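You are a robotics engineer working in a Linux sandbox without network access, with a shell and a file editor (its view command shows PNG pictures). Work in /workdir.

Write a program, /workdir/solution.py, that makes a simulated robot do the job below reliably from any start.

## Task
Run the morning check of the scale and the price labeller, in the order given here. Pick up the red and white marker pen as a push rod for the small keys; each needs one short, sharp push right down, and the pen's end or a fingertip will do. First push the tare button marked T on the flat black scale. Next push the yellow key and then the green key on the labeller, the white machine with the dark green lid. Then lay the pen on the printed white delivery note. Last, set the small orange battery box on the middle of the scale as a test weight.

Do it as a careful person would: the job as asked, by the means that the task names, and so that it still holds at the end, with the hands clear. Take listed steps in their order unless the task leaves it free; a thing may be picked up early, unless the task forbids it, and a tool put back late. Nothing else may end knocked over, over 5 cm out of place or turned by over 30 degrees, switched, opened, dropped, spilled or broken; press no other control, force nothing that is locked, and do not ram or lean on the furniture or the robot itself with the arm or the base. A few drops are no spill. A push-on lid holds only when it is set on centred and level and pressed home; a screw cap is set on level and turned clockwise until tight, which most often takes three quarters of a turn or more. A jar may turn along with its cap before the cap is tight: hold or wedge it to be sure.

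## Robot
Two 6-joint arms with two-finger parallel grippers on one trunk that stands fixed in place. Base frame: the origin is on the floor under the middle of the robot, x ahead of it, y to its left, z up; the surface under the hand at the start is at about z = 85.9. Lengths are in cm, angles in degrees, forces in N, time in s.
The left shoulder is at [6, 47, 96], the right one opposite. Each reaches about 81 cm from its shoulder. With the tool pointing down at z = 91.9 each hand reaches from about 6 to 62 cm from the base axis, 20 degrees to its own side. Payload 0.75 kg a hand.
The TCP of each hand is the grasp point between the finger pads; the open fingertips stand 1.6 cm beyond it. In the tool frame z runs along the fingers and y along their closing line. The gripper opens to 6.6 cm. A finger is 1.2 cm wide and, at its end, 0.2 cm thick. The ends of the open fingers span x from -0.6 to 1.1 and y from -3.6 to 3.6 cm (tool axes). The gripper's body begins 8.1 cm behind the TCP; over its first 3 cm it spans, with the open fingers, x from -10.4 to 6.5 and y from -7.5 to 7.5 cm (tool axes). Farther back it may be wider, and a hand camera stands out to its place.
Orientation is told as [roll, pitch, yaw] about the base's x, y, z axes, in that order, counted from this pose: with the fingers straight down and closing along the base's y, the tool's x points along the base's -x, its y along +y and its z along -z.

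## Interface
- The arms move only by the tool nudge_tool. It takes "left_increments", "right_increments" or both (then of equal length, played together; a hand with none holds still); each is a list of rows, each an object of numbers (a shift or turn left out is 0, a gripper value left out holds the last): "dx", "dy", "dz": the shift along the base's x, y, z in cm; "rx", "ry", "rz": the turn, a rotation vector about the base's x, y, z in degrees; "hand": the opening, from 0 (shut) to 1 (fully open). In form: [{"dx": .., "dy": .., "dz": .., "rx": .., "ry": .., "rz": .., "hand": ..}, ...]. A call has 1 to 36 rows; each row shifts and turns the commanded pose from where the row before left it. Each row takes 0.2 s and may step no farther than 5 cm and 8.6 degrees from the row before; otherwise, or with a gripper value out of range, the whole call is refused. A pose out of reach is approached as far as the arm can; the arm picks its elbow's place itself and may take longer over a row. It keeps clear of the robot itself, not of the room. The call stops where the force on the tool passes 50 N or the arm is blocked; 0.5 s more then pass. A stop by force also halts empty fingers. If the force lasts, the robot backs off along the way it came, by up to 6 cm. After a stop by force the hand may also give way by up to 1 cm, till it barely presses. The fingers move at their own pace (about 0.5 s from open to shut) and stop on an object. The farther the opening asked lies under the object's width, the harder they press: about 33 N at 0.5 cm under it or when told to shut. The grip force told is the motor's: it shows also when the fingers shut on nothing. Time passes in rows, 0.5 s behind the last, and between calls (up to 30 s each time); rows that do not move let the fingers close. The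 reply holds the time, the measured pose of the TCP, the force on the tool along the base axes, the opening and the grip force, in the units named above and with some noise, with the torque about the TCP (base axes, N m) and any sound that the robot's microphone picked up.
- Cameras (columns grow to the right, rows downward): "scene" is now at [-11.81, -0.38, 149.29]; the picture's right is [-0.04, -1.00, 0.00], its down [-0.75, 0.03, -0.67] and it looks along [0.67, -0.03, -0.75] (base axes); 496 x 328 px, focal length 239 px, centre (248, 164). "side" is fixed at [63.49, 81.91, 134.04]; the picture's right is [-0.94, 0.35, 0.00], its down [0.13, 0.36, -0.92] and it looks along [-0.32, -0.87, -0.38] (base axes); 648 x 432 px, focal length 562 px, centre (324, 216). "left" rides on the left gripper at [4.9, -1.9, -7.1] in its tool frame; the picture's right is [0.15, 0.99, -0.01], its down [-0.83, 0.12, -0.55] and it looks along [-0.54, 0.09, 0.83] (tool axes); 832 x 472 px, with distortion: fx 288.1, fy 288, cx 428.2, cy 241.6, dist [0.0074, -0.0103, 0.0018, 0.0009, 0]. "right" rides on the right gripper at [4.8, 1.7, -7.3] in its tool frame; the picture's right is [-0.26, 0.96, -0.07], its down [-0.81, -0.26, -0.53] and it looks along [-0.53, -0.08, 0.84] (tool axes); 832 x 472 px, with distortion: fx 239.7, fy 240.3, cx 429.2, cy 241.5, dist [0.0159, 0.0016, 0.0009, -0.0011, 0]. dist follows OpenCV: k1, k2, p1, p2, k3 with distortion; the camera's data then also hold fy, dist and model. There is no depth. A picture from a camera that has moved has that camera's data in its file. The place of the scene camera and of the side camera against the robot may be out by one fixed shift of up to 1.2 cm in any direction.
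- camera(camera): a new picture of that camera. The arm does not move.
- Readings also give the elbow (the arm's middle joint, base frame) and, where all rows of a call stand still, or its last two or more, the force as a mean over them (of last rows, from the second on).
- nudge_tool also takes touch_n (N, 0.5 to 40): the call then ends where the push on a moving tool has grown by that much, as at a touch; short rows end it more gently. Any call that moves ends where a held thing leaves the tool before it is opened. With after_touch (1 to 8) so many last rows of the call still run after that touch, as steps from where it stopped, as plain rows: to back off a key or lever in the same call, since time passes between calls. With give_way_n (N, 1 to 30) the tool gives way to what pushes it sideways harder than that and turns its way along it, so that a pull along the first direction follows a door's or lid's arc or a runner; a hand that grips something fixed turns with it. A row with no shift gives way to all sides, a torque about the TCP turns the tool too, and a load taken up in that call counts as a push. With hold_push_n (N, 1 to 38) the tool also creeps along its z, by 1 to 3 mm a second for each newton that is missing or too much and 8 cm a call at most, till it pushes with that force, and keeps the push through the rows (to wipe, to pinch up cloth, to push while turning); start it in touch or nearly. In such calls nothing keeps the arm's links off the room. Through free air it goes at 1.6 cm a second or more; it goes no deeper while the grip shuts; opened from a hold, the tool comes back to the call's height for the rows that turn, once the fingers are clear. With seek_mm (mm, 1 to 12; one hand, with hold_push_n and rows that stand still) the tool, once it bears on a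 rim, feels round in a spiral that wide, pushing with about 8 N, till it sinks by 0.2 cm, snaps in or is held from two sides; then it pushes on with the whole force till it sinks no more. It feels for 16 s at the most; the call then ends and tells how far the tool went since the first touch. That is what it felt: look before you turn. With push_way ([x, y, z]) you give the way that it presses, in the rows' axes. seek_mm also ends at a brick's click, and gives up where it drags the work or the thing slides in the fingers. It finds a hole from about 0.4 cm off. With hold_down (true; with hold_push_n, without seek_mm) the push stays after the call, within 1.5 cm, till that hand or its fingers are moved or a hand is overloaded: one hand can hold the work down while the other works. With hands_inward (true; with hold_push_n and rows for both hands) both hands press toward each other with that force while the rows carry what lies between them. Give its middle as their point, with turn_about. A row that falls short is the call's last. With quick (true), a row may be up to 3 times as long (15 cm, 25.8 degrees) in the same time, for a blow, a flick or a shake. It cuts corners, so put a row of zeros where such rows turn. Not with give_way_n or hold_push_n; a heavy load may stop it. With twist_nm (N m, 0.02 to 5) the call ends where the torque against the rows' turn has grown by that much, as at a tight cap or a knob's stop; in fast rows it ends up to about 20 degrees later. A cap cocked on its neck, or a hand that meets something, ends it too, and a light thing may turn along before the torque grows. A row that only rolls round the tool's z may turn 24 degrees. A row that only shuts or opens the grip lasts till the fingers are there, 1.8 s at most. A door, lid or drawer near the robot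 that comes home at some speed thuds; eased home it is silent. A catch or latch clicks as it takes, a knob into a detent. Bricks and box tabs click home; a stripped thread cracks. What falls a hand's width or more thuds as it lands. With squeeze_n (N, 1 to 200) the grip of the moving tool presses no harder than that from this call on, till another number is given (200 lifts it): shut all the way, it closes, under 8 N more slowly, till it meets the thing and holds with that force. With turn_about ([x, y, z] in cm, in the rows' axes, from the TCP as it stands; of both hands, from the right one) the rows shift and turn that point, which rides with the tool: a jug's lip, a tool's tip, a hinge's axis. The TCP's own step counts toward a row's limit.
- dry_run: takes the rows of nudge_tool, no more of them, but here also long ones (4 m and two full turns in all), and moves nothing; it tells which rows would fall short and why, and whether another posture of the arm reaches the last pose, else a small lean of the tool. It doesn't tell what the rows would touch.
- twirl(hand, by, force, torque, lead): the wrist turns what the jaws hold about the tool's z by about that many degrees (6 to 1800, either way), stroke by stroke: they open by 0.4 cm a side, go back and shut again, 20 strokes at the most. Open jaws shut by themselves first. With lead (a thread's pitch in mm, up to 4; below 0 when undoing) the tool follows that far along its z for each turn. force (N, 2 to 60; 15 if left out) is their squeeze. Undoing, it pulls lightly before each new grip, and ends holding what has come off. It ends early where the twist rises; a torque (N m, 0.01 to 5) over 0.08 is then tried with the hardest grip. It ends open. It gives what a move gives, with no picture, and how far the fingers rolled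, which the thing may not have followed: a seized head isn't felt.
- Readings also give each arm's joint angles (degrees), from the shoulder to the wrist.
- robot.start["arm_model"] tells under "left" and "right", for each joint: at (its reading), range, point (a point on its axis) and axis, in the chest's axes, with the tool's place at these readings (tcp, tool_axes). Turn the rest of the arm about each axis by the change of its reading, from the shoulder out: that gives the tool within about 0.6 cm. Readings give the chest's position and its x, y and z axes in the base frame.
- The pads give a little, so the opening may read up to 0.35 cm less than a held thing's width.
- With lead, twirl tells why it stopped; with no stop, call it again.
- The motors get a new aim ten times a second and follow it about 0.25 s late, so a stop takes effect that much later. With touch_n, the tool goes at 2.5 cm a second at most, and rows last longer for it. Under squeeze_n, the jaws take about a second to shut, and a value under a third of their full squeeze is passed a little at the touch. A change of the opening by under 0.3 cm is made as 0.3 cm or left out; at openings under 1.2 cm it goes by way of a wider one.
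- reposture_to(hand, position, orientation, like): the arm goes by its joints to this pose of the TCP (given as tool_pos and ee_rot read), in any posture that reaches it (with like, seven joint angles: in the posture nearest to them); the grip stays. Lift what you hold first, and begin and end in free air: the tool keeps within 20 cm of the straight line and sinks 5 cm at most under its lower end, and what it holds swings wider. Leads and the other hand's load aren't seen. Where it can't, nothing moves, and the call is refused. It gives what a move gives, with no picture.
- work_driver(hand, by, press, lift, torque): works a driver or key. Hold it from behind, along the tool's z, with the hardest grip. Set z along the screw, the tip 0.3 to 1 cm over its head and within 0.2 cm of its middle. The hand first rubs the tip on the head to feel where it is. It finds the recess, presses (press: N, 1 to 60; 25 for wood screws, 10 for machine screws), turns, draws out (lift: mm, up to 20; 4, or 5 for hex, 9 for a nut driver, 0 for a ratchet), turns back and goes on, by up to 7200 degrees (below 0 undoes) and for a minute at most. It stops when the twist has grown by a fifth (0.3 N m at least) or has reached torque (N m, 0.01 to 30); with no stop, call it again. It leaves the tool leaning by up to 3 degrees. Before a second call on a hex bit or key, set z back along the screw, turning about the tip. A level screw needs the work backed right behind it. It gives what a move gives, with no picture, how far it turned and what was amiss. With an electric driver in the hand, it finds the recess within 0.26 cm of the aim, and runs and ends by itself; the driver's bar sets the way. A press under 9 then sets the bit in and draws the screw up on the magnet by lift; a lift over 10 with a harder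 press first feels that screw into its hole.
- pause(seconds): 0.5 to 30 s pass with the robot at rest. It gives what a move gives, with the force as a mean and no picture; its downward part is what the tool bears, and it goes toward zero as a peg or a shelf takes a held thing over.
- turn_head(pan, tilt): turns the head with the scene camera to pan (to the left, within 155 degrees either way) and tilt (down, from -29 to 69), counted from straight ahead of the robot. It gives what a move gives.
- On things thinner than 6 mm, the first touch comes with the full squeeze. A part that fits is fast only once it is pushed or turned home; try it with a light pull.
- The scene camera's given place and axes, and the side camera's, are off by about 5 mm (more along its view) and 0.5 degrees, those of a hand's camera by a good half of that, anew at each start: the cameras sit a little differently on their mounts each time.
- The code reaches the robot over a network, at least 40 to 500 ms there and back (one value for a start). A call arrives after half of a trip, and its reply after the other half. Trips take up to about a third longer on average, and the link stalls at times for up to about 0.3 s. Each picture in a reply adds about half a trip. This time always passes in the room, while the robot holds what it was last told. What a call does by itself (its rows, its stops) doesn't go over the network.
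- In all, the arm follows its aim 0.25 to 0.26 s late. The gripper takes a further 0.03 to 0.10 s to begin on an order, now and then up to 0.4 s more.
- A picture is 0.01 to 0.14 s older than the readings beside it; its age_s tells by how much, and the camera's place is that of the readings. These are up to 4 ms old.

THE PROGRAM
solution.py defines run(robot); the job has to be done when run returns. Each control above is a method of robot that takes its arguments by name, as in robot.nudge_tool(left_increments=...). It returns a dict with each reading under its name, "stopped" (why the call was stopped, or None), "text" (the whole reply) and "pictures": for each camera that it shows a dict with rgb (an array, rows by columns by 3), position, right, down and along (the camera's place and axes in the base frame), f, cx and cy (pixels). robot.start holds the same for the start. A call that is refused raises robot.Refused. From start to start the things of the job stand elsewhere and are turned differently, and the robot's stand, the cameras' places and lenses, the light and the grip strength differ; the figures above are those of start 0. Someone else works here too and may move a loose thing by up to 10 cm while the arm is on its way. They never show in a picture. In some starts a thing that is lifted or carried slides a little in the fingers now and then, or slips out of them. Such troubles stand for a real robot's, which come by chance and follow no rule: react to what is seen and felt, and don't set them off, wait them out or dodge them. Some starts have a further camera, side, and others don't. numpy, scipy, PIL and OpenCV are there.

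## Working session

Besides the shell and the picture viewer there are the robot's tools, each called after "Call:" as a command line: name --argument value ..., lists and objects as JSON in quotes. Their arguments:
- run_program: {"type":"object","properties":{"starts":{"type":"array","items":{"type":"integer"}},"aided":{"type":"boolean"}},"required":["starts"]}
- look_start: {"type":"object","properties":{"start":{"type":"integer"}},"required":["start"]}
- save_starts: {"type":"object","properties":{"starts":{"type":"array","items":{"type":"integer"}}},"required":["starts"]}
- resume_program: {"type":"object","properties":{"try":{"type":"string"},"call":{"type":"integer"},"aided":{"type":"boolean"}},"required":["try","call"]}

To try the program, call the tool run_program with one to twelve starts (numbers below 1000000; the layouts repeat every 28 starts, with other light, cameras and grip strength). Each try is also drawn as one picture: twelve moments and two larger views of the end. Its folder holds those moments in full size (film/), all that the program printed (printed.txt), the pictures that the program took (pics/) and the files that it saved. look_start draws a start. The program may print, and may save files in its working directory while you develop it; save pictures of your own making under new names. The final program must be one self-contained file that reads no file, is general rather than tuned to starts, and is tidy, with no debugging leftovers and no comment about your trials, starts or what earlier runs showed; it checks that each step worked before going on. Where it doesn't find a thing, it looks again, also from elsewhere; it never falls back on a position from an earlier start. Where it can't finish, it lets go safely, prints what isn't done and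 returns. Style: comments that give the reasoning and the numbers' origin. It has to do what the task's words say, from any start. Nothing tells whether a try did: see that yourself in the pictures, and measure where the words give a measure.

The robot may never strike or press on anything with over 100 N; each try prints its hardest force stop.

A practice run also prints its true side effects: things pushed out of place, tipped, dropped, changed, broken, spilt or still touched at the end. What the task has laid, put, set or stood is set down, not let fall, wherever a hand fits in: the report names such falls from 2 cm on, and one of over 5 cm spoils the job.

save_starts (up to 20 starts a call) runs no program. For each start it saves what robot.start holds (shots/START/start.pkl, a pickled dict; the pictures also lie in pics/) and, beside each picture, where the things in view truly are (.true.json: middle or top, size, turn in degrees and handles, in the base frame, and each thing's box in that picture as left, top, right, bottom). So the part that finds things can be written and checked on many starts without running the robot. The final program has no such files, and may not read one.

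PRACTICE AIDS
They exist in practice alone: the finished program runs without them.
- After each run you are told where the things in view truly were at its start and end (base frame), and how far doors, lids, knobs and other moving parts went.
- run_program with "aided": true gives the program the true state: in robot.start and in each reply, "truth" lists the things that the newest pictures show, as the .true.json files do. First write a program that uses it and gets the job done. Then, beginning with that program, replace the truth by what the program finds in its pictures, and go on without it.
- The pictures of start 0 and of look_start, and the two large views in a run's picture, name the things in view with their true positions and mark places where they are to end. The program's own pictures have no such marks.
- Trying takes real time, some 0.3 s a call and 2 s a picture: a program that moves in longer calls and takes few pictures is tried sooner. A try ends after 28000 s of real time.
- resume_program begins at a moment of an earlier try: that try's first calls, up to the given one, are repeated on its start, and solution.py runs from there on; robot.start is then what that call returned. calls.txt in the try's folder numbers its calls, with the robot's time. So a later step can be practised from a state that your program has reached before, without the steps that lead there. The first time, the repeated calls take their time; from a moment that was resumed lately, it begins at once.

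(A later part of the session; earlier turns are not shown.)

```bash
cd /workdir && ls && wc -l src/*.py dev/*.py && cat src/10_core.py src/20_view.py
```

```text
dev
mk
pics
runs
shots
solution.py
src
start0
   101 src/10_core.py
   228 src/20_view.py
   235 src/30_things.py
   269 src/40_arm.py
   235 src/50_plan.py
   318 src/60_job.py
    14 dev/common.py
    43 dev/debug.py
     4 dev/ed.py
    48 dev/exp1.py
    21 dev/exp2.py
     5 dev/exp3.py
    25 dev/fr.py
    20 dev/lab.py
    19 dev/log.py
    16 dev/mont.py
    11 dev/mv.py
    38 dev/ov.py
    22 dev/ph.py
    35 dev/t1.py
    14 dev/t2.py
     8 dev/t3.py
    33 dev/t4.py
     8 dev/t5.py
    14 dev/t6.py
    12 dev/tab.py
    39 dev/truepose.py
  1428 dev/v018.py
     7 dev/vv.py
  3270 total
import copy
from functools import partial

import cv2
import numpy as np
from scipy import ndimage
from scipy.optimize import least_squares
from scipy.spatial.transform import Rotation
from scipy.stats import siegelslopes

# Lengths are in cm and angles in degrees throughout.

# Nominal sizes of the things, measured on the things themselves. They may differ by
# some percent, so they serve as priors only.
PEN_LENGTH, PEN_RADIUS = 13.5, 0.9
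BOX_SIZE = (9.5, 5.2, 4.0)
NOTE_SIZE = (21.0, 14.8)                # an A5 sheet
SCALE_SIZE = (17.0, 22.0, 1.8)          # the display lies at its -y end
TARE_AT = (5.5, -8.6, 2.1)              # top of the T button, from the scale's foot centre
PAN_AT = (0.0, 1.8, 1.8)                # middle of the weighing surface, beside the display
KEY_SPACING, KEY_HEIGHT = 5.5, 10.35    # the labeller's keys; height over the bench
BENCH_GUESS = 86.0                      # the task's figure, good to 1 cm; refined by touch

UP = np.array([0.0, 0.0, 1.0])
FINGERS_DOWN = np.diag([-1.0, 1.0, -1.0])


class Trouble(Exception):
    """A step cannot be finished."""


# ---------------------------------------------------------------- geometry

def turn(vector):
    """Rotation matrix (or a stack of them) of a rotation vector in degrees."""
    return Rotation.from_rotvec(vector, degrees=True).as_matrix()


def turn_vector(matrix):
    return Rotation.from_matrix(matrix).as_rotvec(degrees=True)


def about_z(angle):
    return turn(np.multiply.outer(angle, UP))


def about_y(angle):
    return turn(np.multiply.outer(angle, [0.0, 1.0, 0.0]))


def about_x(angle):
    return turn(np.multiply.outer(angle, [1.0, 0.0, 0.0]))


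def heading(vector):
    return np.degrees(np.arctan2(vector[..., 1], vector[..., 0]))


def wrap(angle, period=360.0):
    return (angle + period / 2) % period - period / 2


def length(vector):
    return np.linalg.norm(vector, axis=-1)


def unit(vector):
    return vector / length(vector)[..., None]


def at_height(point, z):
    return np.array([point[0], point[1], z])


def attitude(yaw, lean=0.0, roll=0.0):
    """Tool axes: fingers down, rolled about themselves, leant towards +x, then yawed."""
    return about_z(yaw) @ about_y(-lean) @ about_z(roll) @ FINGERS_DOWN


class Block:
    """An upright cuboid: the centre of its foot, its yaw, its nominal size and the
    factor by which it looks larger than that."""

    def __init__(self, foot, yaw, size, zoom=1.0):
        self.foot, self.size = np.array(foot, float), np.array(size, float)
        self.yaw, self.zoom = float(yaw), zoom

    def point(self, local):
        return self.foot + self.zoom * np.asarray(local, float) @ about_z(self.yaw).T

    def local(self, points):
        return (points - self.foot) @ about_z(self.yaw) / self.zoom

    def corners(self):
        signs = [(x, y, z) for z in (0, 1) for x, y in ((.5, .5), (-.5, .5), (-.5, -.5), (.5, -.5))]
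        return self.point(np.array(signs) * self.size)

    def distance(self, points):
        """Signed distance from the surface, negative inside."""
        over = np.abs(self.local(points) - UP * self.size[2] / 2) - self.size / 2
        return length(np.maximum(over, 0)) + np.minimum(over.max(axis=-1), 0)


# ---------------------------------------------------------------- pictures

def ramp(value, low, high):
    """A soft threshold: 0 at low, 1 at high."""
    return np.clip((value - low) / (high - low), 0, 1)


def disc(radius):
    return cv2.getStructuringElement(cv2.MORPH_ELLIPSE, (2 * int(radius) + 1,) * 2)


def morph(mask, operation, radius):
    return cv2.morphologyEx(mask.astype(np.uint8), operation, disc(radius)) > 0


def largest_patch(mask):
    labels, _ = ndimage.label(mask)
    return labels == np.argmax(np.bincount(labels.ravel(), minlength=2)[1:]) + 1


class View:
    """A picture, its camera and its colours."""

    def __init__(self, picture):
        self.position = np.array(picture["position"], float)
        self.axes = np.array([picture[k] for k in ("right", "down", "along")], float).T
        self.focal = np.array([picture["f"], picture.get("fy", picture["f"])], float)
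        self.centre = np.array([picture["cx"], picture["cy"]], float)
        self.dist = np.array(picture.get("dist", np.zeros(5)), float)
        self.pivot, self.skew = self.position, np.zeros(3)

        # The pale grey bench is the commonest light surface in every view. Dividing by its
        # colour removes the camera's cast and exposure: the bench then reads 1, 1, 1.
        rgb = cv2.GaussianBlur(np.asarray(picture["rgb"], np.float32), (0, 0), 0.6) + 1
        sample = rgb[::4, ::4].reshape(-1, 3)
        tint = np.ptp(sample, axis=1) / sample.max(axis=1)
        sample = sample[tint <= max(0.35, np.median(tint))]
        level = sample.mean(axis=1)
        self.rgb = rgb / np.median(sample[level >= 0.7 * np.percentile(level, 90)], axis=0)
        hue, self.saturation, self.value = cv2.split(cv2.cvtColor(self.rgb, cv2.COLOR_RGB2HSV))
        self.hue = wrap(hue - 90) + 90      # no seam at red
        self.grey = self.rgb.min(axis=2)
        self.hidden = np.zeros(hue.shape, bool)

    def skewed(self, skew):
        """The same view with the hand turned against its readings, about its TCP."""
        other, matrix = copy.copy(self), turn(skew) @ turn(-self.skew)
        other.skew, other.axes = skew, matrix @ self.axes
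        other.position = self.pivot + matrix @ (self.position - self.pivot)
        return other

    def pixels(self, points):
        local = (np.asarray(points, float) - self.position) @ self.axes
        x, y = np.moveaxis(local[..., :2] / np.maximum(local[..., 2:], 1e-3), -1, 0)
        k1, k2, p1, p2, k3 = self.dist
        # The lens polynomial folds back outside the picture; capping it keeps such points out.
        r2 = np.minimum(x * x + y * y, 1.1 * np.sum((self.centre / self.focal) ** 2))
        gain = np.maximum(1 + r2 * (k1 + r2 * (k2 + r2 * k3)), 0.6)
        x, y = np.clip(x, -20, 20), np.clip(y, -20, 20)
        bent = np.stack([x * gain + 2 * p1 * x * y + p2 * (r2 + 2 * x * x),
                         y * gain + p1 * (r2 + 2 * y * y) + 2 * p2 * x * y], axis=-1)
        return bent * self.focal + self.centre

    def rays(self, pixels):
        pixels = np.asarray(pixels, float)
        bent = ((pixels - self.centre) / self.focal).reshape(-1, 1, 2)
        flat = cv2.undistortPoints(bent, np.eye(3), self.dist).reshape(pixels.shape)
        return unit(np.concatenate([flat, np.ones_like(flat[..., :1])], axis=-1) @ self.axes.T)

    def on_level(self, pixels, z):
        """Where the rays through these pixels meet the level plane at height z."""
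        rays = self.rays(pixels)
        return self.position + rays * (z - self.position[2]) / np.minimum(rays[..., 2:], -1e-3)

    def shows(self, pixels, margin=0):
        size = np.array(self.rgb.shape[1::-1])
        return np.all((pixels >= margin) & (pixels <= size - 1 - margin), axis=-1)

    def pixels_per_cm(self, point):
        return self.focal[0] / max((point - self.position) @ self.axes[:, 2], 5.0)

    def silhouette(self, points):
        """The pixels covered by the convex body with these corners."""
        mask = np.zeros(self.hidden.shape, np.uint8)
        hull = cv2.convexHull(np.clip(self.pixels(points), -4000, 4000).round().astype(np.int32))
        return cv2.fillConvexPoly(mask, hull, 1) > 0

    def coloured(self, low, high, saturation=0.35):
        """How clearly each pixel has a hue in this range, from 0 to 1."""
        return (((self.hue > low) & (self.hue < high)) * ramp(self.value, 0.15, 0.25)
                * ramp(self.saturation, 0.7 * saturation, 1.3 * saturation))


class Plan:
    """An area (x from, x to, y from, y to) of a picture and a margin round it, redrawn as seen
    from straight above, true to scale at the height z."""

    def __init__(self, view, z, area, margin=0.0, step=0.4):
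        self.step = step
        x, y = np.meshgrid(np.arange(area[0] - margin, area[1] + margin, step),
                           np.arange(area[2] - margin, area[3] + margin, step), indexing="ij")
        self.inner = (x >= area[0]) & (x <= area[1]) & (y >= area[2]) & (y <= area[3])
        self.points = np.stack([x, y, np.full_like(x, z)], axis=-1)
        self.pixels = view.pixels(self.points).astype(np.float32)
        self.seen = view.shows(self.pixels)
        self.seen &= self.layer(view.hidden) < 0.5

    def layer(self, image, unseen=0.4):
        redrawn = cv2.remap(image.astype(np.float32), self.pixels, None, cv2.INTER_LINEAR)
        return np.where(self.seen, redrawn, np.float32(unseen))

    def match(self, parts, yaws):
        """Finds the place and yaw at which a pattern fits best; returns (score, point, yaw).

        Each part is a layer and the rectangles (x, y, half length, half width, in the
        pattern's frame) in which it should be 1. The score is the product of the parts'
        means, so every part has to be there. What is out of sight counts for less."""
        reach = max(np.hypot(abs(x) + a, abs(y) + b) for _, boxes in parts for x, y, a, b in boxes)
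        ticks = np.arange(-np.ceil(reach / self.step), np.ceil(reach / self.step) + 1) * self.step
        grid = np.stack(np.meshgrid(ticks, ticks, indexing="ij"), axis=-1)
        best, weight = (-1.0, None, None), np.float32(np.where(self.seen, 1, 0.3))
        for yaw in yaws:
            local = grid @ about_z(yaw)[:2, :2]
            score = self.inner
            for layer, boxes in parts:
                kernel = sum(ramp((a, b) - np.abs(local - (x, y)), -self.step / 2, self.step / 2)
                             .prod(axis=-1) for x, y, a, b in boxes)
                score = score * np.divide(*(cv2.filter2D(cells, -1, np.float32(kernel))
                                            for cells in (layer * weight, weight)))
            cell = np.unravel_index(np.argmax(score), score.shape)
            if score[cell] > best[0]:
                best = (float(score[cell]), self.points[cell], yaw)
        return best


def frame_around(size, offset, width):
    """Four rectangles that run round a size[0] x size[1] outline, offset outwards."""
    a, b = size[0] / 2 + offset, size[1] / 2 + offset
    return [(a, 0, width / 2, b - 1.5), (-a, 0, width / 2, b - 1.5),
            (0, b, a - 1.5, width / 2), (0, -b, a - 1.5, width / 2)]


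def area_around(point, radius):
    return (point[0] - radius, point[0] + radius, point[1] - radius, point[1] + radius)


def blob_at(view, mask, points, margin):
    """The main patches of the mask on the body with these corners, or None. There may be
    several, since a lamp's glare can cut a thing in two."""
    scale = view.pixels_per_cm(points.mean(axis=0))
    near = cv2.distanceTransform(np.uint8(~view.silhouette(points)), cv2.DIST_L2, 3) / scale
    labels, count = ndimage.label(mask & ~view.hidden & (near < 2 * margin))
    overlap = np.bincount(labels[near < margin], minlength=count + 1)[1:]
    if count == 0 or overlap.max() < 4:
        return None
    return np.isin(labels, np.flatnonzero(overlap > 0.2 * overlap.max()) + 1)


def outline_of(view, blob):
    """Up to 48 pixels on a convex thing's own edge. Dents from print or glare, and the
    stretches where a finger or the picture's border cuts it off, are left out."""
    if blob is None:
        return np.zeros((0, 2))
    edge = np.vstack(cv2.findContours(np.uint8(blob), cv2.RETR_EXTERNAL, cv2.CHAIN_APPROX_NONE)[0])
    edge = edge[:, 0]
    keep = ((outside_hull(edge, edge) > -2.0) & view.shows(edge, 3)
            & ~morph(view.hidden, cv2.MORPH_DILATE, 3)[edge[:, 1], edge[:, 0]])
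    edge = edge[keep].astype(float)
    return edge[::len(edge) // 48 + 1]


def sharpest_steps(view, lines):
    """On each of these lines of points, the pixel where it turns most sharply from dark to
    light. The soft edges of shadows and glare are too gentle to count."""
    pixels = np.float32(view.pixels(lines))
    shade = cv2.GaussianBlur(np.sqrt(view.value), (0, 0), 0.8)
    slopes = np.dstack(np.gradient(shade)[::-1]) * ~morph(view.hidden, cv2.MORPH_DILATE, 4)[..., None]
    along = unit(pixels[:, -1:] - pixels[:, :1] + 1e-6)
    rise = np.sum(cv2.remap(slopes, pixels, None, cv2.INTER_CUBIC) * along, axis=-1)
    found = pixels[np.arange(len(lines)), rise.argmax(axis=1)]
    return found[(rise.max(axis=1) > 0.02) & view.shows(found, 3)].astype(float)


def outside_hull(corners, pixels):
    """Signed distance of pixels from the convex hull of the corners."""
    hull = corners[cv2.convexHull(corners.astype(np.float32), returnPoints=False)[:, 0]]
    side = np.roll(hull, -1, axis=0) - hull
    normal = unit(np.stack([side[:, 1], -side[:, 0]], axis=-1) + 1e-9)
    return (pixels @ normal.T - np.sum(hull * normal, axis=1)).max(axis=1)


def fit_outlines(guess, sightings, doubts, skew=None):
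    """Fits a thing's place to its outlines; returns (block, skew, share of outline that fits).

    A sighting is (view, corners of a convex part in the thing's frame, outline pixels).
    The doubts tell how far the guess may be out: sideways, in height and in yaw.
    For hand cameras the skew, the 2 to 6 degrees by which the hand is truly turned against
    its readings, is fitted too, starting from the one given. The place found is then the
    one to which the *readings* have to be steered, whatever their own offset."""
    level, height, yaw = doubts
    doubt = np.array([level, level, height, yaw, 0.02] + ([] if skew is None else [3.0] * 3))

    def placed(x):
        return Block(guess.foot + x[:3], guess.yaw + x[3], guess.size, 1 + x[4])

    def misses(x):
        block = placed(x)
        # Edge pixels lie half a pixel inside the true edge.
        return [outside_hull((view if skew is None else view.skewed(x[5:]))
                             .pixels(block.point(part)), outline) + 0.5
                for view, part, outline in sightings if len(outline)]

    def residuals(x, tolerance):
        # Pixels along one edge err together, so an outline counts as ten measurements at
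        # most. The logarithm keeps stray pixels from pulling.
        return np.concatenate([np.sign(m) * tolerance * np.sqrt(
            np.log1p((m / tolerance) ** 2) * min(1, 10 / len(m))) for m in misses(x)] + [x / doubt])

    x = np.zeros(len(doubt))
    x[5:] = 0 if skew is None else skew
    if not misses(x):
        return guess, skew, 0.0
    for tolerance in (8.0, 1.5):
        x = least_squares(residuals, x, args=(tolerance,), x_scale=np.minimum(doubt, 3),
                          ftol=1e-4, max_nfev=30).x
    return placed(x), x[5:], float(np.mean(np.abs(np.concatenate(misses(x))) < 2.5))
```

```bash
cd /workdir && cat src/30_things.py
```

```text
# ---------------------------------------------------------------- finding the things
# Each spot_ function searches an area of one picture and returns a Block or None. Each
# _outlines function gives the sightings with which fit_outlines refines that Block.

RED_TO_ORANGE = (-25, 32)   # hues: the pen's red lies near 0 and the box near 18, each +-8
YELLOW, GREEN = (32, 65), (95, 165)


def ring(radius, count=16):
    angles = np.linspace(0, 2 * np.pi, count, endpoint=False)
    return radius * np.stack([np.cos(angles), np.sin(angles)], axis=-1)


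def spot_pen(view, bench, area):
    """A long red cap, a white barrel and a short red plug, with no red beside or beyond."""
    plan = Plan(view, bench + PEN_RADIUS, area, 11)
    # Whatever is warm and wider than the pen is the box or a bottle.
    wide = morph(plan.layer(orange_blobs(view, plan.points.mean(axis=(0, 1))), 0) > 0.5,
                 cv2.MORPH_CLOSE, 1)
    narrow = ~morph(morph(ndimage.binary_fill_holes(wide), cv2.MORPH_OPEN, 4), cv2.MORPH_DILATE, 2)
    # From afar the plug may be a single pixel, so a faint tint has to do for it.
    red, tinted = (narrow * plan.layer(view.coloured(*RED_TO_ORANGE, least) * ramp(view.hue, 20, 10), 0.1)
                   for least in (0.3, 0.09))
    white = plan.layer(ramp(view.grey, 0.3, 1.25), 0.55)
    # Unlike the red bottles in their tote, the pen lies on open, light ground.
    ground = plan.layer(ramp(view.grey, 0.55, 0.85), 0.6)
    score, point, yaw = plan.match(
        [(red, [(4.4, 0, 2.3, 0.7)]), (white, [(-2.0, 0, 3.6, 0.6)]),
         (0.4 + 0.6 * tinted, [(-6.5, 0, 0.6, 0.6)]),
         (1 - red, [(8.2, 0, 0.5, 0.8), (-8.2, 0, 0.5, 0.8)]),
         (1 - red, [(4.4, 1.7, 2.3, 0.5), (4.4, -1.7, 2.3, 0.5)]),
         (0.2 + 0.8 * ground, [(2, 3, 7, 1.5), (2, -3, 7, 1.5)])], range(0, 360, 5))
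    debug("pen", score)
    if score > 0.12:
        return Block(at_height(point, bench), yaw, (PEN_LENGTH, 2 * PEN_RADIUS, 2 * PEN_RADIUS))
    return None


def pen_outlines(view, pen):
    """The cap, without its thin clip, and the plug; each given by (x, radius) sections."""
    red, per_cm = view.coloured(*RED_TO_ORANGE) > 0.5, view.pixels_per_cm(pen.foot)
    hues = view.hue[red & view.silhouette(pen.corners())]
    if len(hues):
        red &= view.hue < np.percentile(hues, 30) + 9                           # not the box
    red |= morph(red, cv2.MORPH_CLOSE, 0.25 * per_cm) & (view.value > 0.8)      # highlights
    thick = morph(red, cv2.MORPH_OPEN, 0.25 * per_cm)
    sightings = []
    for mask, sections in ((thick, ((2.05, 0.92), (6.3, 0.88), (6.75, 0.55))),
                           (red, ((-6.75, 0.75), (-5.95, 0.8)))):
        part = np.array([(x, y, z + PEN_RADIUS) for x, radius in sections for y, z in ring(radius)])
        sightings.append((view, part, outline_of(view, blob_at(view, mask, pen.point(part), 0.6))))
    return sightings


def spot_note(view, bench, area):
    """The paper is only a fifth lighter than the bench and shadows are stronger than that,
    so it is found by the step in brightness along its edges."""
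    plan = Plan(view, bench, area, 14)
    grey = cv2.morphologyEx(plan.layer(view.grey, 0), cv2.MORPH_CLOSE, disc(1))
    plain = np.float32(morph(grey > 0.6, cv2.MORPH_ERODE, 1))
    surround = (cv2.GaussianBlur(grey * plain, (0, 0), 4) + 1e-4) / (
        cv2.GaussianBlur(plain, (0, 0), 4) + 1e-4)
    contrast = cv2.GaussianBlur(plain * (grey / surround - 1), (0, 0), 0.7)
    lighter, darker = (np.where(plain > 0, ramp(sign * contrast, 0.005, 0.025), np.float32(0.35))
                       for sign in (1, -1))
    score, point, yaw = plan.match([(lighter, frame_around(NOTE_SIZE, -0.7, 0.8)),
                                    (darker, frame_around(NOTE_SIZE, 0.7, 0.8))], range(0, 180, 3))
    debug("note", score)
    return Block(point, yaw, (*NOTE_SIZE, 0)) if score > 0.36 else None


def spot_scale(view, bench, area):
    """A black slab on the light bench, with a light display at one end."""
    plan = Plan(view, bench + SCALE_SIZE[2], area, 17)
    light = plan.layer(ramp(view.value, 0.4, 0.6), 0.5)
    score, point, yaw = plan.match(
        [(1 - light, frame_around(SCALE_SIZE, -0.6, 0.8)), (1 - light, [(0, 0.5, 7, 7)]),
         (light, frame_around(SCALE_SIZE, 1.8, 3.0)), (light, [(0, TARE_AT[1], 3.0, 1.3)])],
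        range(0, 360, 4))
    debug("scale", score)
    return Block(at_height(point, bench), yaw, SCALE_SIZE) if score > 0.12 else None


def scale_outlines(view, scale):
    """The slab with its 2 cm corners and, from near, the letter T."""
    half = np.array(SCALE_SIZE[:2]) / 2 - 2.0
    slab = np.array([(*(np.sign(p) * half + p), z) for p in ring(2.0, 24) + 1e-6 for z in (0.6, 1.7)])
    letter = np.array([(-0.4, 0.45, 0), (0.4, 0.45, 0), (0.4, 0.28, 0), (0.1, -0.45, 0),
                       (-0.1, -0.45, 0), (-0.4, 0.28, 0)]) + TARE_AT
    # Lines across the rim, from 2 cm inside it to 2 cm outside.
    rim = ring(1.0, 96)
    rim /= np.abs(rim / (half + 2.0)).max(axis=1, keepdims=True)
    inner = np.clip(rim, -half, half)
    lines = np.linspace(inner, inner + 4 * unit(rim - inner), 160, axis=1)
    sightings = [(view, slab, sharpest_steps(view, scale.point(np.insert(lines, 2, 1.5, axis=2))))]
    per_cm = view.pixels_per_cm(scale.point(TARE_AT))
    near = morph(view.silhouette(scale.point(letter)), cv2.MORPH_DILATE, 0.7 * per_cm)
    if per_cm > 7 and near.any():
        # A lamp's glare on the glass is as light as the letter, but has no thin strokes.
        strokes = cv2.morphologyEx(view.value, cv2.MORPH_TOPHAT, disc(0.3 * per_cm))
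        light = strokes > max(0.2, strokes[near].max() / 2)
        sightings.append((view, letter, outline_of(view, blob_at(view, light, scale.point(letter), 0.6))))
    return sightings


def spot_keys(view, bench, area):
    """The labeller's white ledge with its two keys, in front of the dark lid. The Block's
    foot lies midway under the keys, the yellow one at -y, and its x runs into the machine."""
    plan = Plan(view, bench + KEY_HEIGHT, area, 13, 0.3)
    # From afar the green key's white lettering washes it out to a faint tint.
    yellow, green = (plan.layer(view.coloured(*hues, saturation=least), 0.2)
                     for hues, least in ((YELLOW, 0.3), (GREEN, 0.1)))
    light = plan.layer(ramp(view.grey, 0.4, 0.65), 0.5)
    score, point, yaw = plan.match(
        [(yellow, [(0, -KEY_SPACING / 2, 1, 1)]), (0.2 + 0.8 * green, [(0, KEY_SPACING / 2, 1, 1)]),
         (light, [(-0.5, 0, 1.2, 0.8)]), (1 - light, [(7.5, 0, 4.5, 5)])], range(-60, 61, 3))
    debug("keys", score)
    return Block(at_height(point, bench), yaw, (4.4, 10.6, KEY_HEIGHT)) if score > 0.15 else None


def key_outlines(view, keys):
    sightings = []
    for hues, side in ((YELLOW, -1), (GREEN, 1)):
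        part = np.array([(x, y + side * KEY_SPACING / 2, KEY_HEIGHT - drop)
                         for x, y in ring(1.2, 24) for drop in (0, 0.3)])
        colour = morph(view.coloured(*hues) > 0.5, cv2.MORPH_CLOSE, 3)
        sightings.append((view, part, outline_of(view, blob_at(view, colour, keys.point(part), 1.0))))
    return sightings


def orange_blobs(view, near):
    """Warm patches, closed over the box's white edges and lettering."""
    warm = view.coloured(*RED_TO_ORANGE) > 0.5
    return morph(warm, cv2.MORPH_CLOSE, max(1, 0.45 * view.pixels_per_cm(near)))


def without_pen(view, blob):
    """Takes out a pen cap that touches the box in the picture: it is the redder by far."""
    warm = blob & (view.saturation > 0.35)
    redder = warm & (view.hue < np.median(view.hue[warm if warm.any() else blob]) - 9)
    rest = morph(blob & ~morph(redder, cv2.MORPH_OPEN, 1), cv2.MORPH_OPEN, 1)
    return largest_patch(rest) if rest.any() else blob


def spot_box(view, bench, area):
    """The orange patch whose outline is that of the box, lying on any of its faces."""
    middle = np.array([(area[0] + area[1]) / 2, (area[2] + area[3]) / 2, bench])
    labels, _ = ndimage.label(orange_blobs(view, middle))
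    a, b, c = BOX_SIZE
    best, best_score = None, 0.55
    for label in np.flatnonzero(np.bincount(labels.ravel()) > 60)[1:]:
        blob = without_pen(view, labels == label)
        hull = cv2.convexHull(cv2.findNonZero(np.uint8(blob)))
        footprint = view.on_level(hull[:, 0], bench + c / 2)
        x, y = footprint.mean(axis=0)[:2]
        # The largest face has 49 cm2; a slanting view adds the sides and a finger hides some.
        if not (area[0] < x < area[1] and area[2] < y < area[3]
                and 25 < cv2.contourArea(np.float32(footprint[:, :2])) < 190):
            continue
        outline = outline_of(view, blob)
        filled = cv2.fillConvexPoly(np.zeros(blob.shape, np.uint8), hull, 1) > 0
        # The orange bottles lie in a grey tote and the box in the open.
        around = morph(filled, cv2.MORPH_DILATE, 2 * view.pixels_per_cm(footprint[0])) & ~filled
        in_open = 0.75 + 0.25 * np.mean((view.grey[around] > 0.7) | view.hidden[around])
        for size, handicap in (((a, b, c), 0), ((a, c, b), 0.04), ((b, c, a), 0.06)):
            for yaw in (0, 60, 120):
                guess = Block((x, y, bench), yaw, size)
                box = fit_outlines(guess, [(view, guess.local(guess.corners()), outline)], (30, 1, 90))[0]
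                drawn = view.silhouette(box.corners())
                overlap = (drawn & filled & ~view.hidden).sum() / (
                    ((drawn | filled) & ~view.hidden).sum() + 1)
                score = overlap * in_open - handicap - 0.02 * abs(box.foot[2] - bench)
                if score > best_score:
                    best, best_score = box, score
    debug("box", best_score)
    return best


def box_outlines(view, box):
    blob = blob_at(view, orange_blobs(view, box.foot), box.corners(), 1.0)
    outline = outline_of(view, None if blob is None else without_pen(view, blob))
    return [(view, box.local(box.corners()), outline)]


class BenchMap:
    """Where the bench is bare, and where something tall (the tote, a carton) may stand."""

    AREA = (10, 95, -55, 85)
    TALL = 12.5     # the tote and the bulb carton are 11 and 11.5 cm high

    def __init__(self, view, bench, known_things):
        self.plan = Plan(view, bench, self.AREA, step=0.5)
        # Bare bench is light, colourless and smooth; the arms' shadows on it are smooth too.
        shade = cv2.GaussianBlur(np.log(view.grey), (0, 0), 0.8)
        steps = cv2.morphologyEx(shade, cv2.MORPH_GRADIENT, disc(1))
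        light = (view.grey > 0.45) & (view.saturation < 0.2)
        marked = ~light | (steps > max(0.05, 3.5 * np.median(steps[light])))
        self.bare = self.plan.layer(~morph(marked, cv2.MORPH_CLOSE, 3), 0) > 0.5
        for thing in known_things:
            marked &= ~morph(view.silhouette(thing.corners()), cv2.MORPH_DILATE, 3)
        # Closing fills a carton's plain faces; eroding takes off the width of the edges' blur.
        marked = morph(morph(marked, cv2.MORPH_CLOSE, 4), cv2.MORPH_ERODE, 1)
        # Something tall can stand only where the whole column above the spot is marked.
        column = np.mean([Plan(view, bench + z, self.AREA, step=0.5).layer(marked, 0)
                          for z in np.linspace(0, 11, 12)], axis=0)
        # The dark floor in front of the bench is marked as well, but is no obstacle.
        x, y = self.plan.points[..., 0], self.plan.points[..., 1]
        first = np.argmax(largest_patch(morph(self.bare, cv2.MORPH_OPEN, 2)), axis=0)
        middle = np.abs(y[0] - 10) < 40
        slope, offset = siegelslopes(x[first, 0][middle], y[0][middle])
        self.inland = x - offset - slope * y        # distance behind the bench's front edge
        self.tall = morph(column > 0.88, cv2.MORPH_OPEN, 1) & (self.inland > 3)
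        self.room = ndimage.distance_transform_edt(~self.tall) * self.plan.step

    def at(self, layer, points):
        cells = np.rint((points - self.plan.points[0, 0])[..., :2] / self.plan.step).astype(int)
        cells = np.clip(cells, 0, np.array(layer.shape) - 1)
        return layer[cells[..., 0], cells[..., 1]]

    def distance(self, points):
        above = np.maximum(points[..., 2] - self.plan.points[0, 0, 2] - self.TALL, 0)
        return np.hypot(self.at(self.room, points), above)


SCORES = {}


def debug(name, value):
    SCORES[name] = value


def trace(*a):
    print(*a)
```

```bash
cd /workdir && cat src/40_arm.py
```

```text
# ---------------------------------------------------------------- the arms

FULL_OPENING, FULL_SQUEEZE = 6.6, 200
# The straighter the elbow, the larger the force along the arm that the joints' friction
# feigns: 20 N at a bend of 80 degrees, and up to the 50 N that stop a move under 38.
EASY_ELBOW = 42.0
# A finger's cross sections in the tool frame, read off pictures of the hand:
# z, least x, greatest x, thickness. The first is the fingertip.
FINGER = ((1.6, -0.1, 0.83, 0.15), (0.0, -0.75, 1.4, 0.95), (-1.6, -1.4, 2.0, 1.8),
          (-3.5, -2.2, 3.0, 2.9), (-5.5, -2.4, 2.2, 3.0))
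TIP_Z, TIP_NEAR_X, TIP_FAR_X = FINGER[0][:3]
# Points on the rest of the hand: rail, bracket, camera and wrist.
HAND_BODY = np.array(
    [(x, y, z) for x in (-3, 2.5) for y in np.linspace(-7.5, 7.5, 7) for z in (-8.1, -11)]
    + [(x, y, z) for x, z in ((-6, -10), (-9.5, -8.1), (-10.4, -11)) for y in (-2.2, 2.2)]
    + [(x, y, z) for x, z in ((5, -6.3), (6.7, -7.8)) for y in (-2.5, 0, 2.5)]
    + [(x, y, z) for x, y in ring(4.0, 6) for z in (-15, -21)])


def finger_points(width, side):
    return np.array([(x, side * (width / 2 + y), z) for z, low, high, thickness in FINGER
                     for x in (low, high) for y in (0, thickness)])


def fingertip(axes):
    """From the TCP to the point of the fingers' ends that meets a level surface first."""
    tipped = np.clip(axes[..., 2, 0] / 0.3, -1, 1)
    x = (TIP_NEAR_X + TIP_FAR_X) / 2 - tipped * (TIP_FAR_X - TIP_NEAR_X) / 2
    return x[..., None] * axes[..., 0] + TIP_Z * axes[..., 2]


class Arm:
    """One arm: its readings, its reach, its moves and its camera."""

    def __init__(self, robot, side):
        self.robot, self.side = robot, side
        model = robot.start["arm_model"][side]
        shoulder, elbow, wrist = np.array(model["point"], float)[[1, 3, 5]]
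        self.shoulder = shoulder + robot.start["chest position"]
        self.upper, self.fore = length(elbow - shoulder), length(wrist - elbow)
        self.hand_length = length(np.array(model["tcp"]) - wrist)
        self.lag = np.zeros(6)      # by how much each joint trails its command
        self.load = None
        self.read(robot.start)

        view = View(robot.start["pictures"][side])
        self.mount = (view.position - self.position) @ self.axes
        self.mount_axes = self.axes.T @ view.axes
        self.mount_error, self.tip_sightings = np.zeros(3), []
        self.skew = np.zeros(3)
        self.calibrate(view, self.position, self.axes)

    def read(self, reply):
        self.reply = reply
        self.position = np.array(reply[self.side + "_tool_pos"], float)
        euler = Rotation.from_euler("xyz", reply[self.side + "_ee_rot"], degrees=True)
        self.axes = euler.as_matrix() @ FINGERS_DOWN
        self.width = reply[self.side + "_grip_width"]

    # ---- reach

    def joints_for(self, position, axes):
        """Inverse kinematics: waist, shoulder, elbow, forearm roll, wrist bend, hand roll.
        Shoulder and elbow count from the upright and from the stretched arm."""
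        wrist = position - self.hand_length * axes[..., 2] - self.shoulder
        span = length(wrist)
        slope = np.degrees(np.arccos(wrist[..., 2] / span))
        rise, fall = (np.degrees(np.arccos(np.clip((a * a + span ** 2 - b * b) / (2 * a * span), -1, 1)))
                      for a, b in ((self.upper, self.fore), (self.fore, self.upper)))
        forearm = about_z(heading(wrist)) @ about_y(slope + fall)
        hand = np.swapaxes(forearm, -1, -2) @ axes
        # Rather than roll the forearm right over, the wrist bends backward.
        way = np.where(np.abs(heading(hand[..., 2])) > 120, -1, 1)
        return np.stack([heading(wrist), slope - rise, rise + fall, heading(way[..., None] * hand[..., 2]),
                         way * np.degrees(np.arccos(np.clip(hand[..., 2, 2], -1, 1))),
                         np.degrees(np.arctan2(way * hand[..., 2, 1], -way * hand[..., 2, 0]))], axis=-1)

    def pose_for(self, joints):
        waist, shoulder, elbow, fore_roll, bend, hand_roll = joints
        upper = about_z(waist) @ about_y(shoulder)
        forearm = upper @ about_y(elbow)
        axes = forearm @ about_z(fore_roll) @ about_y(bend) @ about_z(hand_roll)
        return (self.shoulder + self.upper * upper[:, 2] + self.fore * forearm[:, 2]
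                + self.hand_length * axes[:, 2]), axes

    def reaches(self, position, axes, elbow=22.0):
        """Whether poses lie some degrees inside all joints' ranges, with neither the elbow
        nor the wrist straight."""
        joints = self.joints_for(position, axes)
        return np.all((joints > (-150, -45, elbow, -100, 12, -168))
                      & (joints < (150, 79, 150, 100, 121, 168)), axis=-1)

    def elbow_for(self, position, axes):
        return self.joints_for(position, axes)[..., 2]

    def within_reach(self, point, axes, back=0.0, elbow=EASY_ELBOW):
        """The pose at this point, or so far back from it along the fingers, with the hand
        leant outward by as much as the arm needs to get there with its elbow bent."""
        outward = unit(np.cross(point - self.shoulder, UP))
        leant = turn(np.outer(np.arange(0, 61, 3), outward)) @ axes
        positions = point - back * leant[..., 2]
        ease = self.reaches(positions, leant) * np.minimum(self.elbow_for(positions, leant), elbow)
        return positions[ease.argmax()], leant[ease.argmax()]

    def raised(self, position, axes, z):
        """The pose over this one at the height z, with the elbow hardly straighter."""
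        elbow = min(self.elbow_for(position, axes) - 3, EASY_ELBOW)
        return self.within_reach(at_height(position, z), axes, elbow=elbow)

    def give(self, position):
        """How far the hand yields up or down, in cm per N; measured by pushing on the bench."""
        return length(position - self.shoulder) ** 2 / 20000

    # ---- moves

    def spin_and_swing(self, position, axes):
        """Splits an attitude into a yaw and a lean. The yaw is counted from the arm's own
        direction, so that a path between two yaws never crosses the wrist's end stop."""
        axis = np.cross(-UP, axes[:, 2])
        swing = axis / max(length(axis), 1e-9) * np.degrees(np.arctan2(length(axis), -axes[2, 2]))
        yaw = heading((turn(-swing) @ axes @ FINGERS_DOWN)[:, 0])
        near = heading(position - self.shoulder) - self.joints_for(position, axes)[5]
        return near + wrap(yaw - near), swing

    def path(self, stops, step=3.5):
        """Poses along straight lines through the stops, a row apart."""
        poses = [(self.position, self.axes)]
        for position, axes in stops:
            start = poses[-1]
            (yaw0, swing0), (yaw1, swing1) = (self.spin_and_swing(*start),
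                                              self.spin_and_swing(position, axes))
            angle = np.hypot(yaw1 - yaw0, length(swing1 - swing0))
            count = int(np.ceil(max(length(position - start[0]) / step, angle / 6.5, 1)))
            for share in np.arange(1, count + 1) / count:
                poses.append((start[0] + share * (position - start[0]),
                              turn(swing0 + share * (swing1 - swing0))
                              @ attitude(yaw0 + share * (yaw1 - yaw0))))
        return poses

    def play(self, rows, **options):
        """Runs the rows; tells whether they ran to their end."""
        for first in range(0, len(rows), 36):
            self.read(self.robot.nudge_tool(**{self.side + "_increments": rows[first:first + 36]},
                                            **options))
            if self.reply["stopped"]:
                self.lag = np.zeros(6)
                return False
        return True

    def follow(self, poses):
        """Moves through the poses, given as (position, axes), about a row for each.

        Friction makes each joint trail its command by a set angle, which adds up to nearly
        2 cm either way at full reach. So the command leads each joint in the direction it
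        is to go. The leads were measured by stepping the joints to and fro, and are taken
        a little small so that a correction never overshoots."""
        before = self.joints_for(self.position, self.axes)
        aim, rows = self.pose_for(before + self.lag), []
        for position, axes in poses:
            after, reach = self.joints_for(position, axes), length(position - self.shoulder)
            # The shoulder's friction grows with its torque, and so with the reach.
            lead = np.array([0.1, 0.4 + 0.013 * reach, 0.35, 0.1, 0.2, 0.1])
            sag = self.give(position) * (self.load.weight if self.load else 0)
            droop = np.degrees([0, sag / reach, 0, 0, 0, 0])
            self.lag = np.clip(self.lag + 8 * (after - before), -lead - droop, lead - droop)
            last, aim, before = aim, self.pose_for(after + self.lag), after
            change = np.r_[aim[0] - last[0], turn_vector(aim[1] @ last[1].T)]
            count = int(max(length(change[:3]) / 4.9, length(change[3:]) / 8.4)) + 1
            rows += [dict(zip(("dx", "dy", "dz", "rx", "ry", "rz"), (change / count).tolist()))] * count
        ok = self.play(rows + [{}])
        trace("      miss", self.position - poses[-1][0])
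        return ok

    def move(self, stops, step=3.5):
        """Moves along straight lines through the stops; tells whether it got to the last.
        A force stop while a stretched arm draws back from the work is the friction's doing
        (see EASY_ELBOW), so the move is then taken up again."""
        poses = self.path(stops, step)[1:]
        outward = np.diff(length((np.array([self.position, poses[-1][0]]) - self.shoulder)[:, :2]))[0]
        for _ in range(6):
            if self.follow(poses):
                return True
            done = np.argmin([length(position - self.position) for position, _ in poses])
            poses = poses[done + 1:] or poses[-1:]
            if outward > 1 or self.elbow_for(self.position, self.axes) > EASY_ELBOW + 10:
                break
        return False

    def go(self, position, axes, step=3.5):
        return self.move([(position, axes)], step)

    def settle_at(self, position, axes, tolerances):
        """Goes there and corrects until it is that near: along the fingers' closing line,
        level across that line, and in height. Tells whether the way was free: friction
        leaves it 1.5 cm off at most, and more corrections would press on what is in the way."""
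        frame = about_z(heading(axes[:, 1]))
        for _ in range(4):
            if not self.go(position, axes, step=1.5) or length(self.position - position) > 2:
                return False
            if np.all(np.abs((self.position - position) @ frame) < tolerances):
                break
        return True

    def touch_down(self, lowest, sink=0.0):
        """Steps down until the hand, or what it holds, bears on something; tells whether it
        does. The force readings are swamped by the joints' friction, so the touch is told
        from the hand falling behind its command, at a push of a few newtons."""
        behind = 0.0
        while behind < 0.6:
            before = self.position[2]
            if before < lowest:
                return False
            if not self.play([{"dz": -0.4}]):
                return True
            short = 0.4 - (before - self.position[2])
            behind = behind + short if short > 0.1 else 0.0
        # With the push taken back, the hand sinks only as far as asked when the fingers move.
        self.play([{"dz": behind - sink}])
        return True

    def grip(self, width, squeeze=FULL_SQUEEZE):
        self.play([{"hand": width / FULL_OPENING}, {}, {}], squeeze_n=squeeze)

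    # ---- the hand's camera

    def look(self):
        view = View(self.robot.camera(camera=self.side)["pictures"][self.side])
        axes = view.axes @ self.mount_axes.T
        view.pivot = view.position - axes @ self.mount
        if self.load is None:
            self.calibrate(view, view.pivot, axes)
        view.position = view.position + axes @ self.mount_error
        for side in (-1, 1):
            finger = view.pivot + finger_points(self.width, side) @ axes.T
            view.hidden |= morph(view.silhouette(finger), cv2.MORPH_DILATE, 10) & (view.value < 0.6)
        if self.load is not None:
            view.hidden |= morph(view.silhouette(view.pivot + self.load.body @ axes.T),
                                 cv2.MORPH_DILATE, 20)
        return view.skewed(self.skew)

    def calibrate(self, view, position, axes):
        """The camera sits some 0.2 cm off its given place. The fingertips' corners, whose
        place is known, show by how much whenever they stand against something light."""
        def pixel(x, y, z):
            return view.pixels(position + axes @ (x, y, z))

        grid = np.moveaxis(np.indices(view.value.shape)[::-1], 0, -1)
        for side in (-1, 1) if self.width > 2 else (0,):
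            y = side * self.width / 2
            expected = pixel(TIP_FAR_X, y, TIP_Z)
            outward = unit(unit(expected - pixel(TIP_FAR_X + 0.2, y + 0.5 * side, TIP_Z - 1))
                           + unit(expected - pixel(TIP_NEAR_X, y, TIP_Z)))
            radius = 0.9 * view.pixels_per_cm(position + TIP_Z * axes[:, 2])
            window = length(grid - expected) < radius
            black, light = np.percentile(view.value[window], (3, 65))
            dark = window & (view.value < (black + light) / 2)
            if light - black < 0.35:
                continue
            corner = grid[dark][np.argmax(grid[dark] @ outward)]
            wedge = dark[length(grid - corner) < 0.3 * radius].mean()
            if length(corner - expected) < 0.7 * radius and 0.1 < wedge < 0.45:
                self.tip_sightings.append(((TIP_FAR_X, y, TIP_Z) - self.mount, view.rays(corner) @ axes))
        if self.tip_sightings:
            tips, rays = np.swapaxes(self.tip_sightings, 0, 1)
            self.mount_error = least_squares(
                lambda error: np.r_[np.cross(tips - error, rays).ravel() / 0.05, error / 0.25],
                np.zeros(3), loss="soft_l1").x
```

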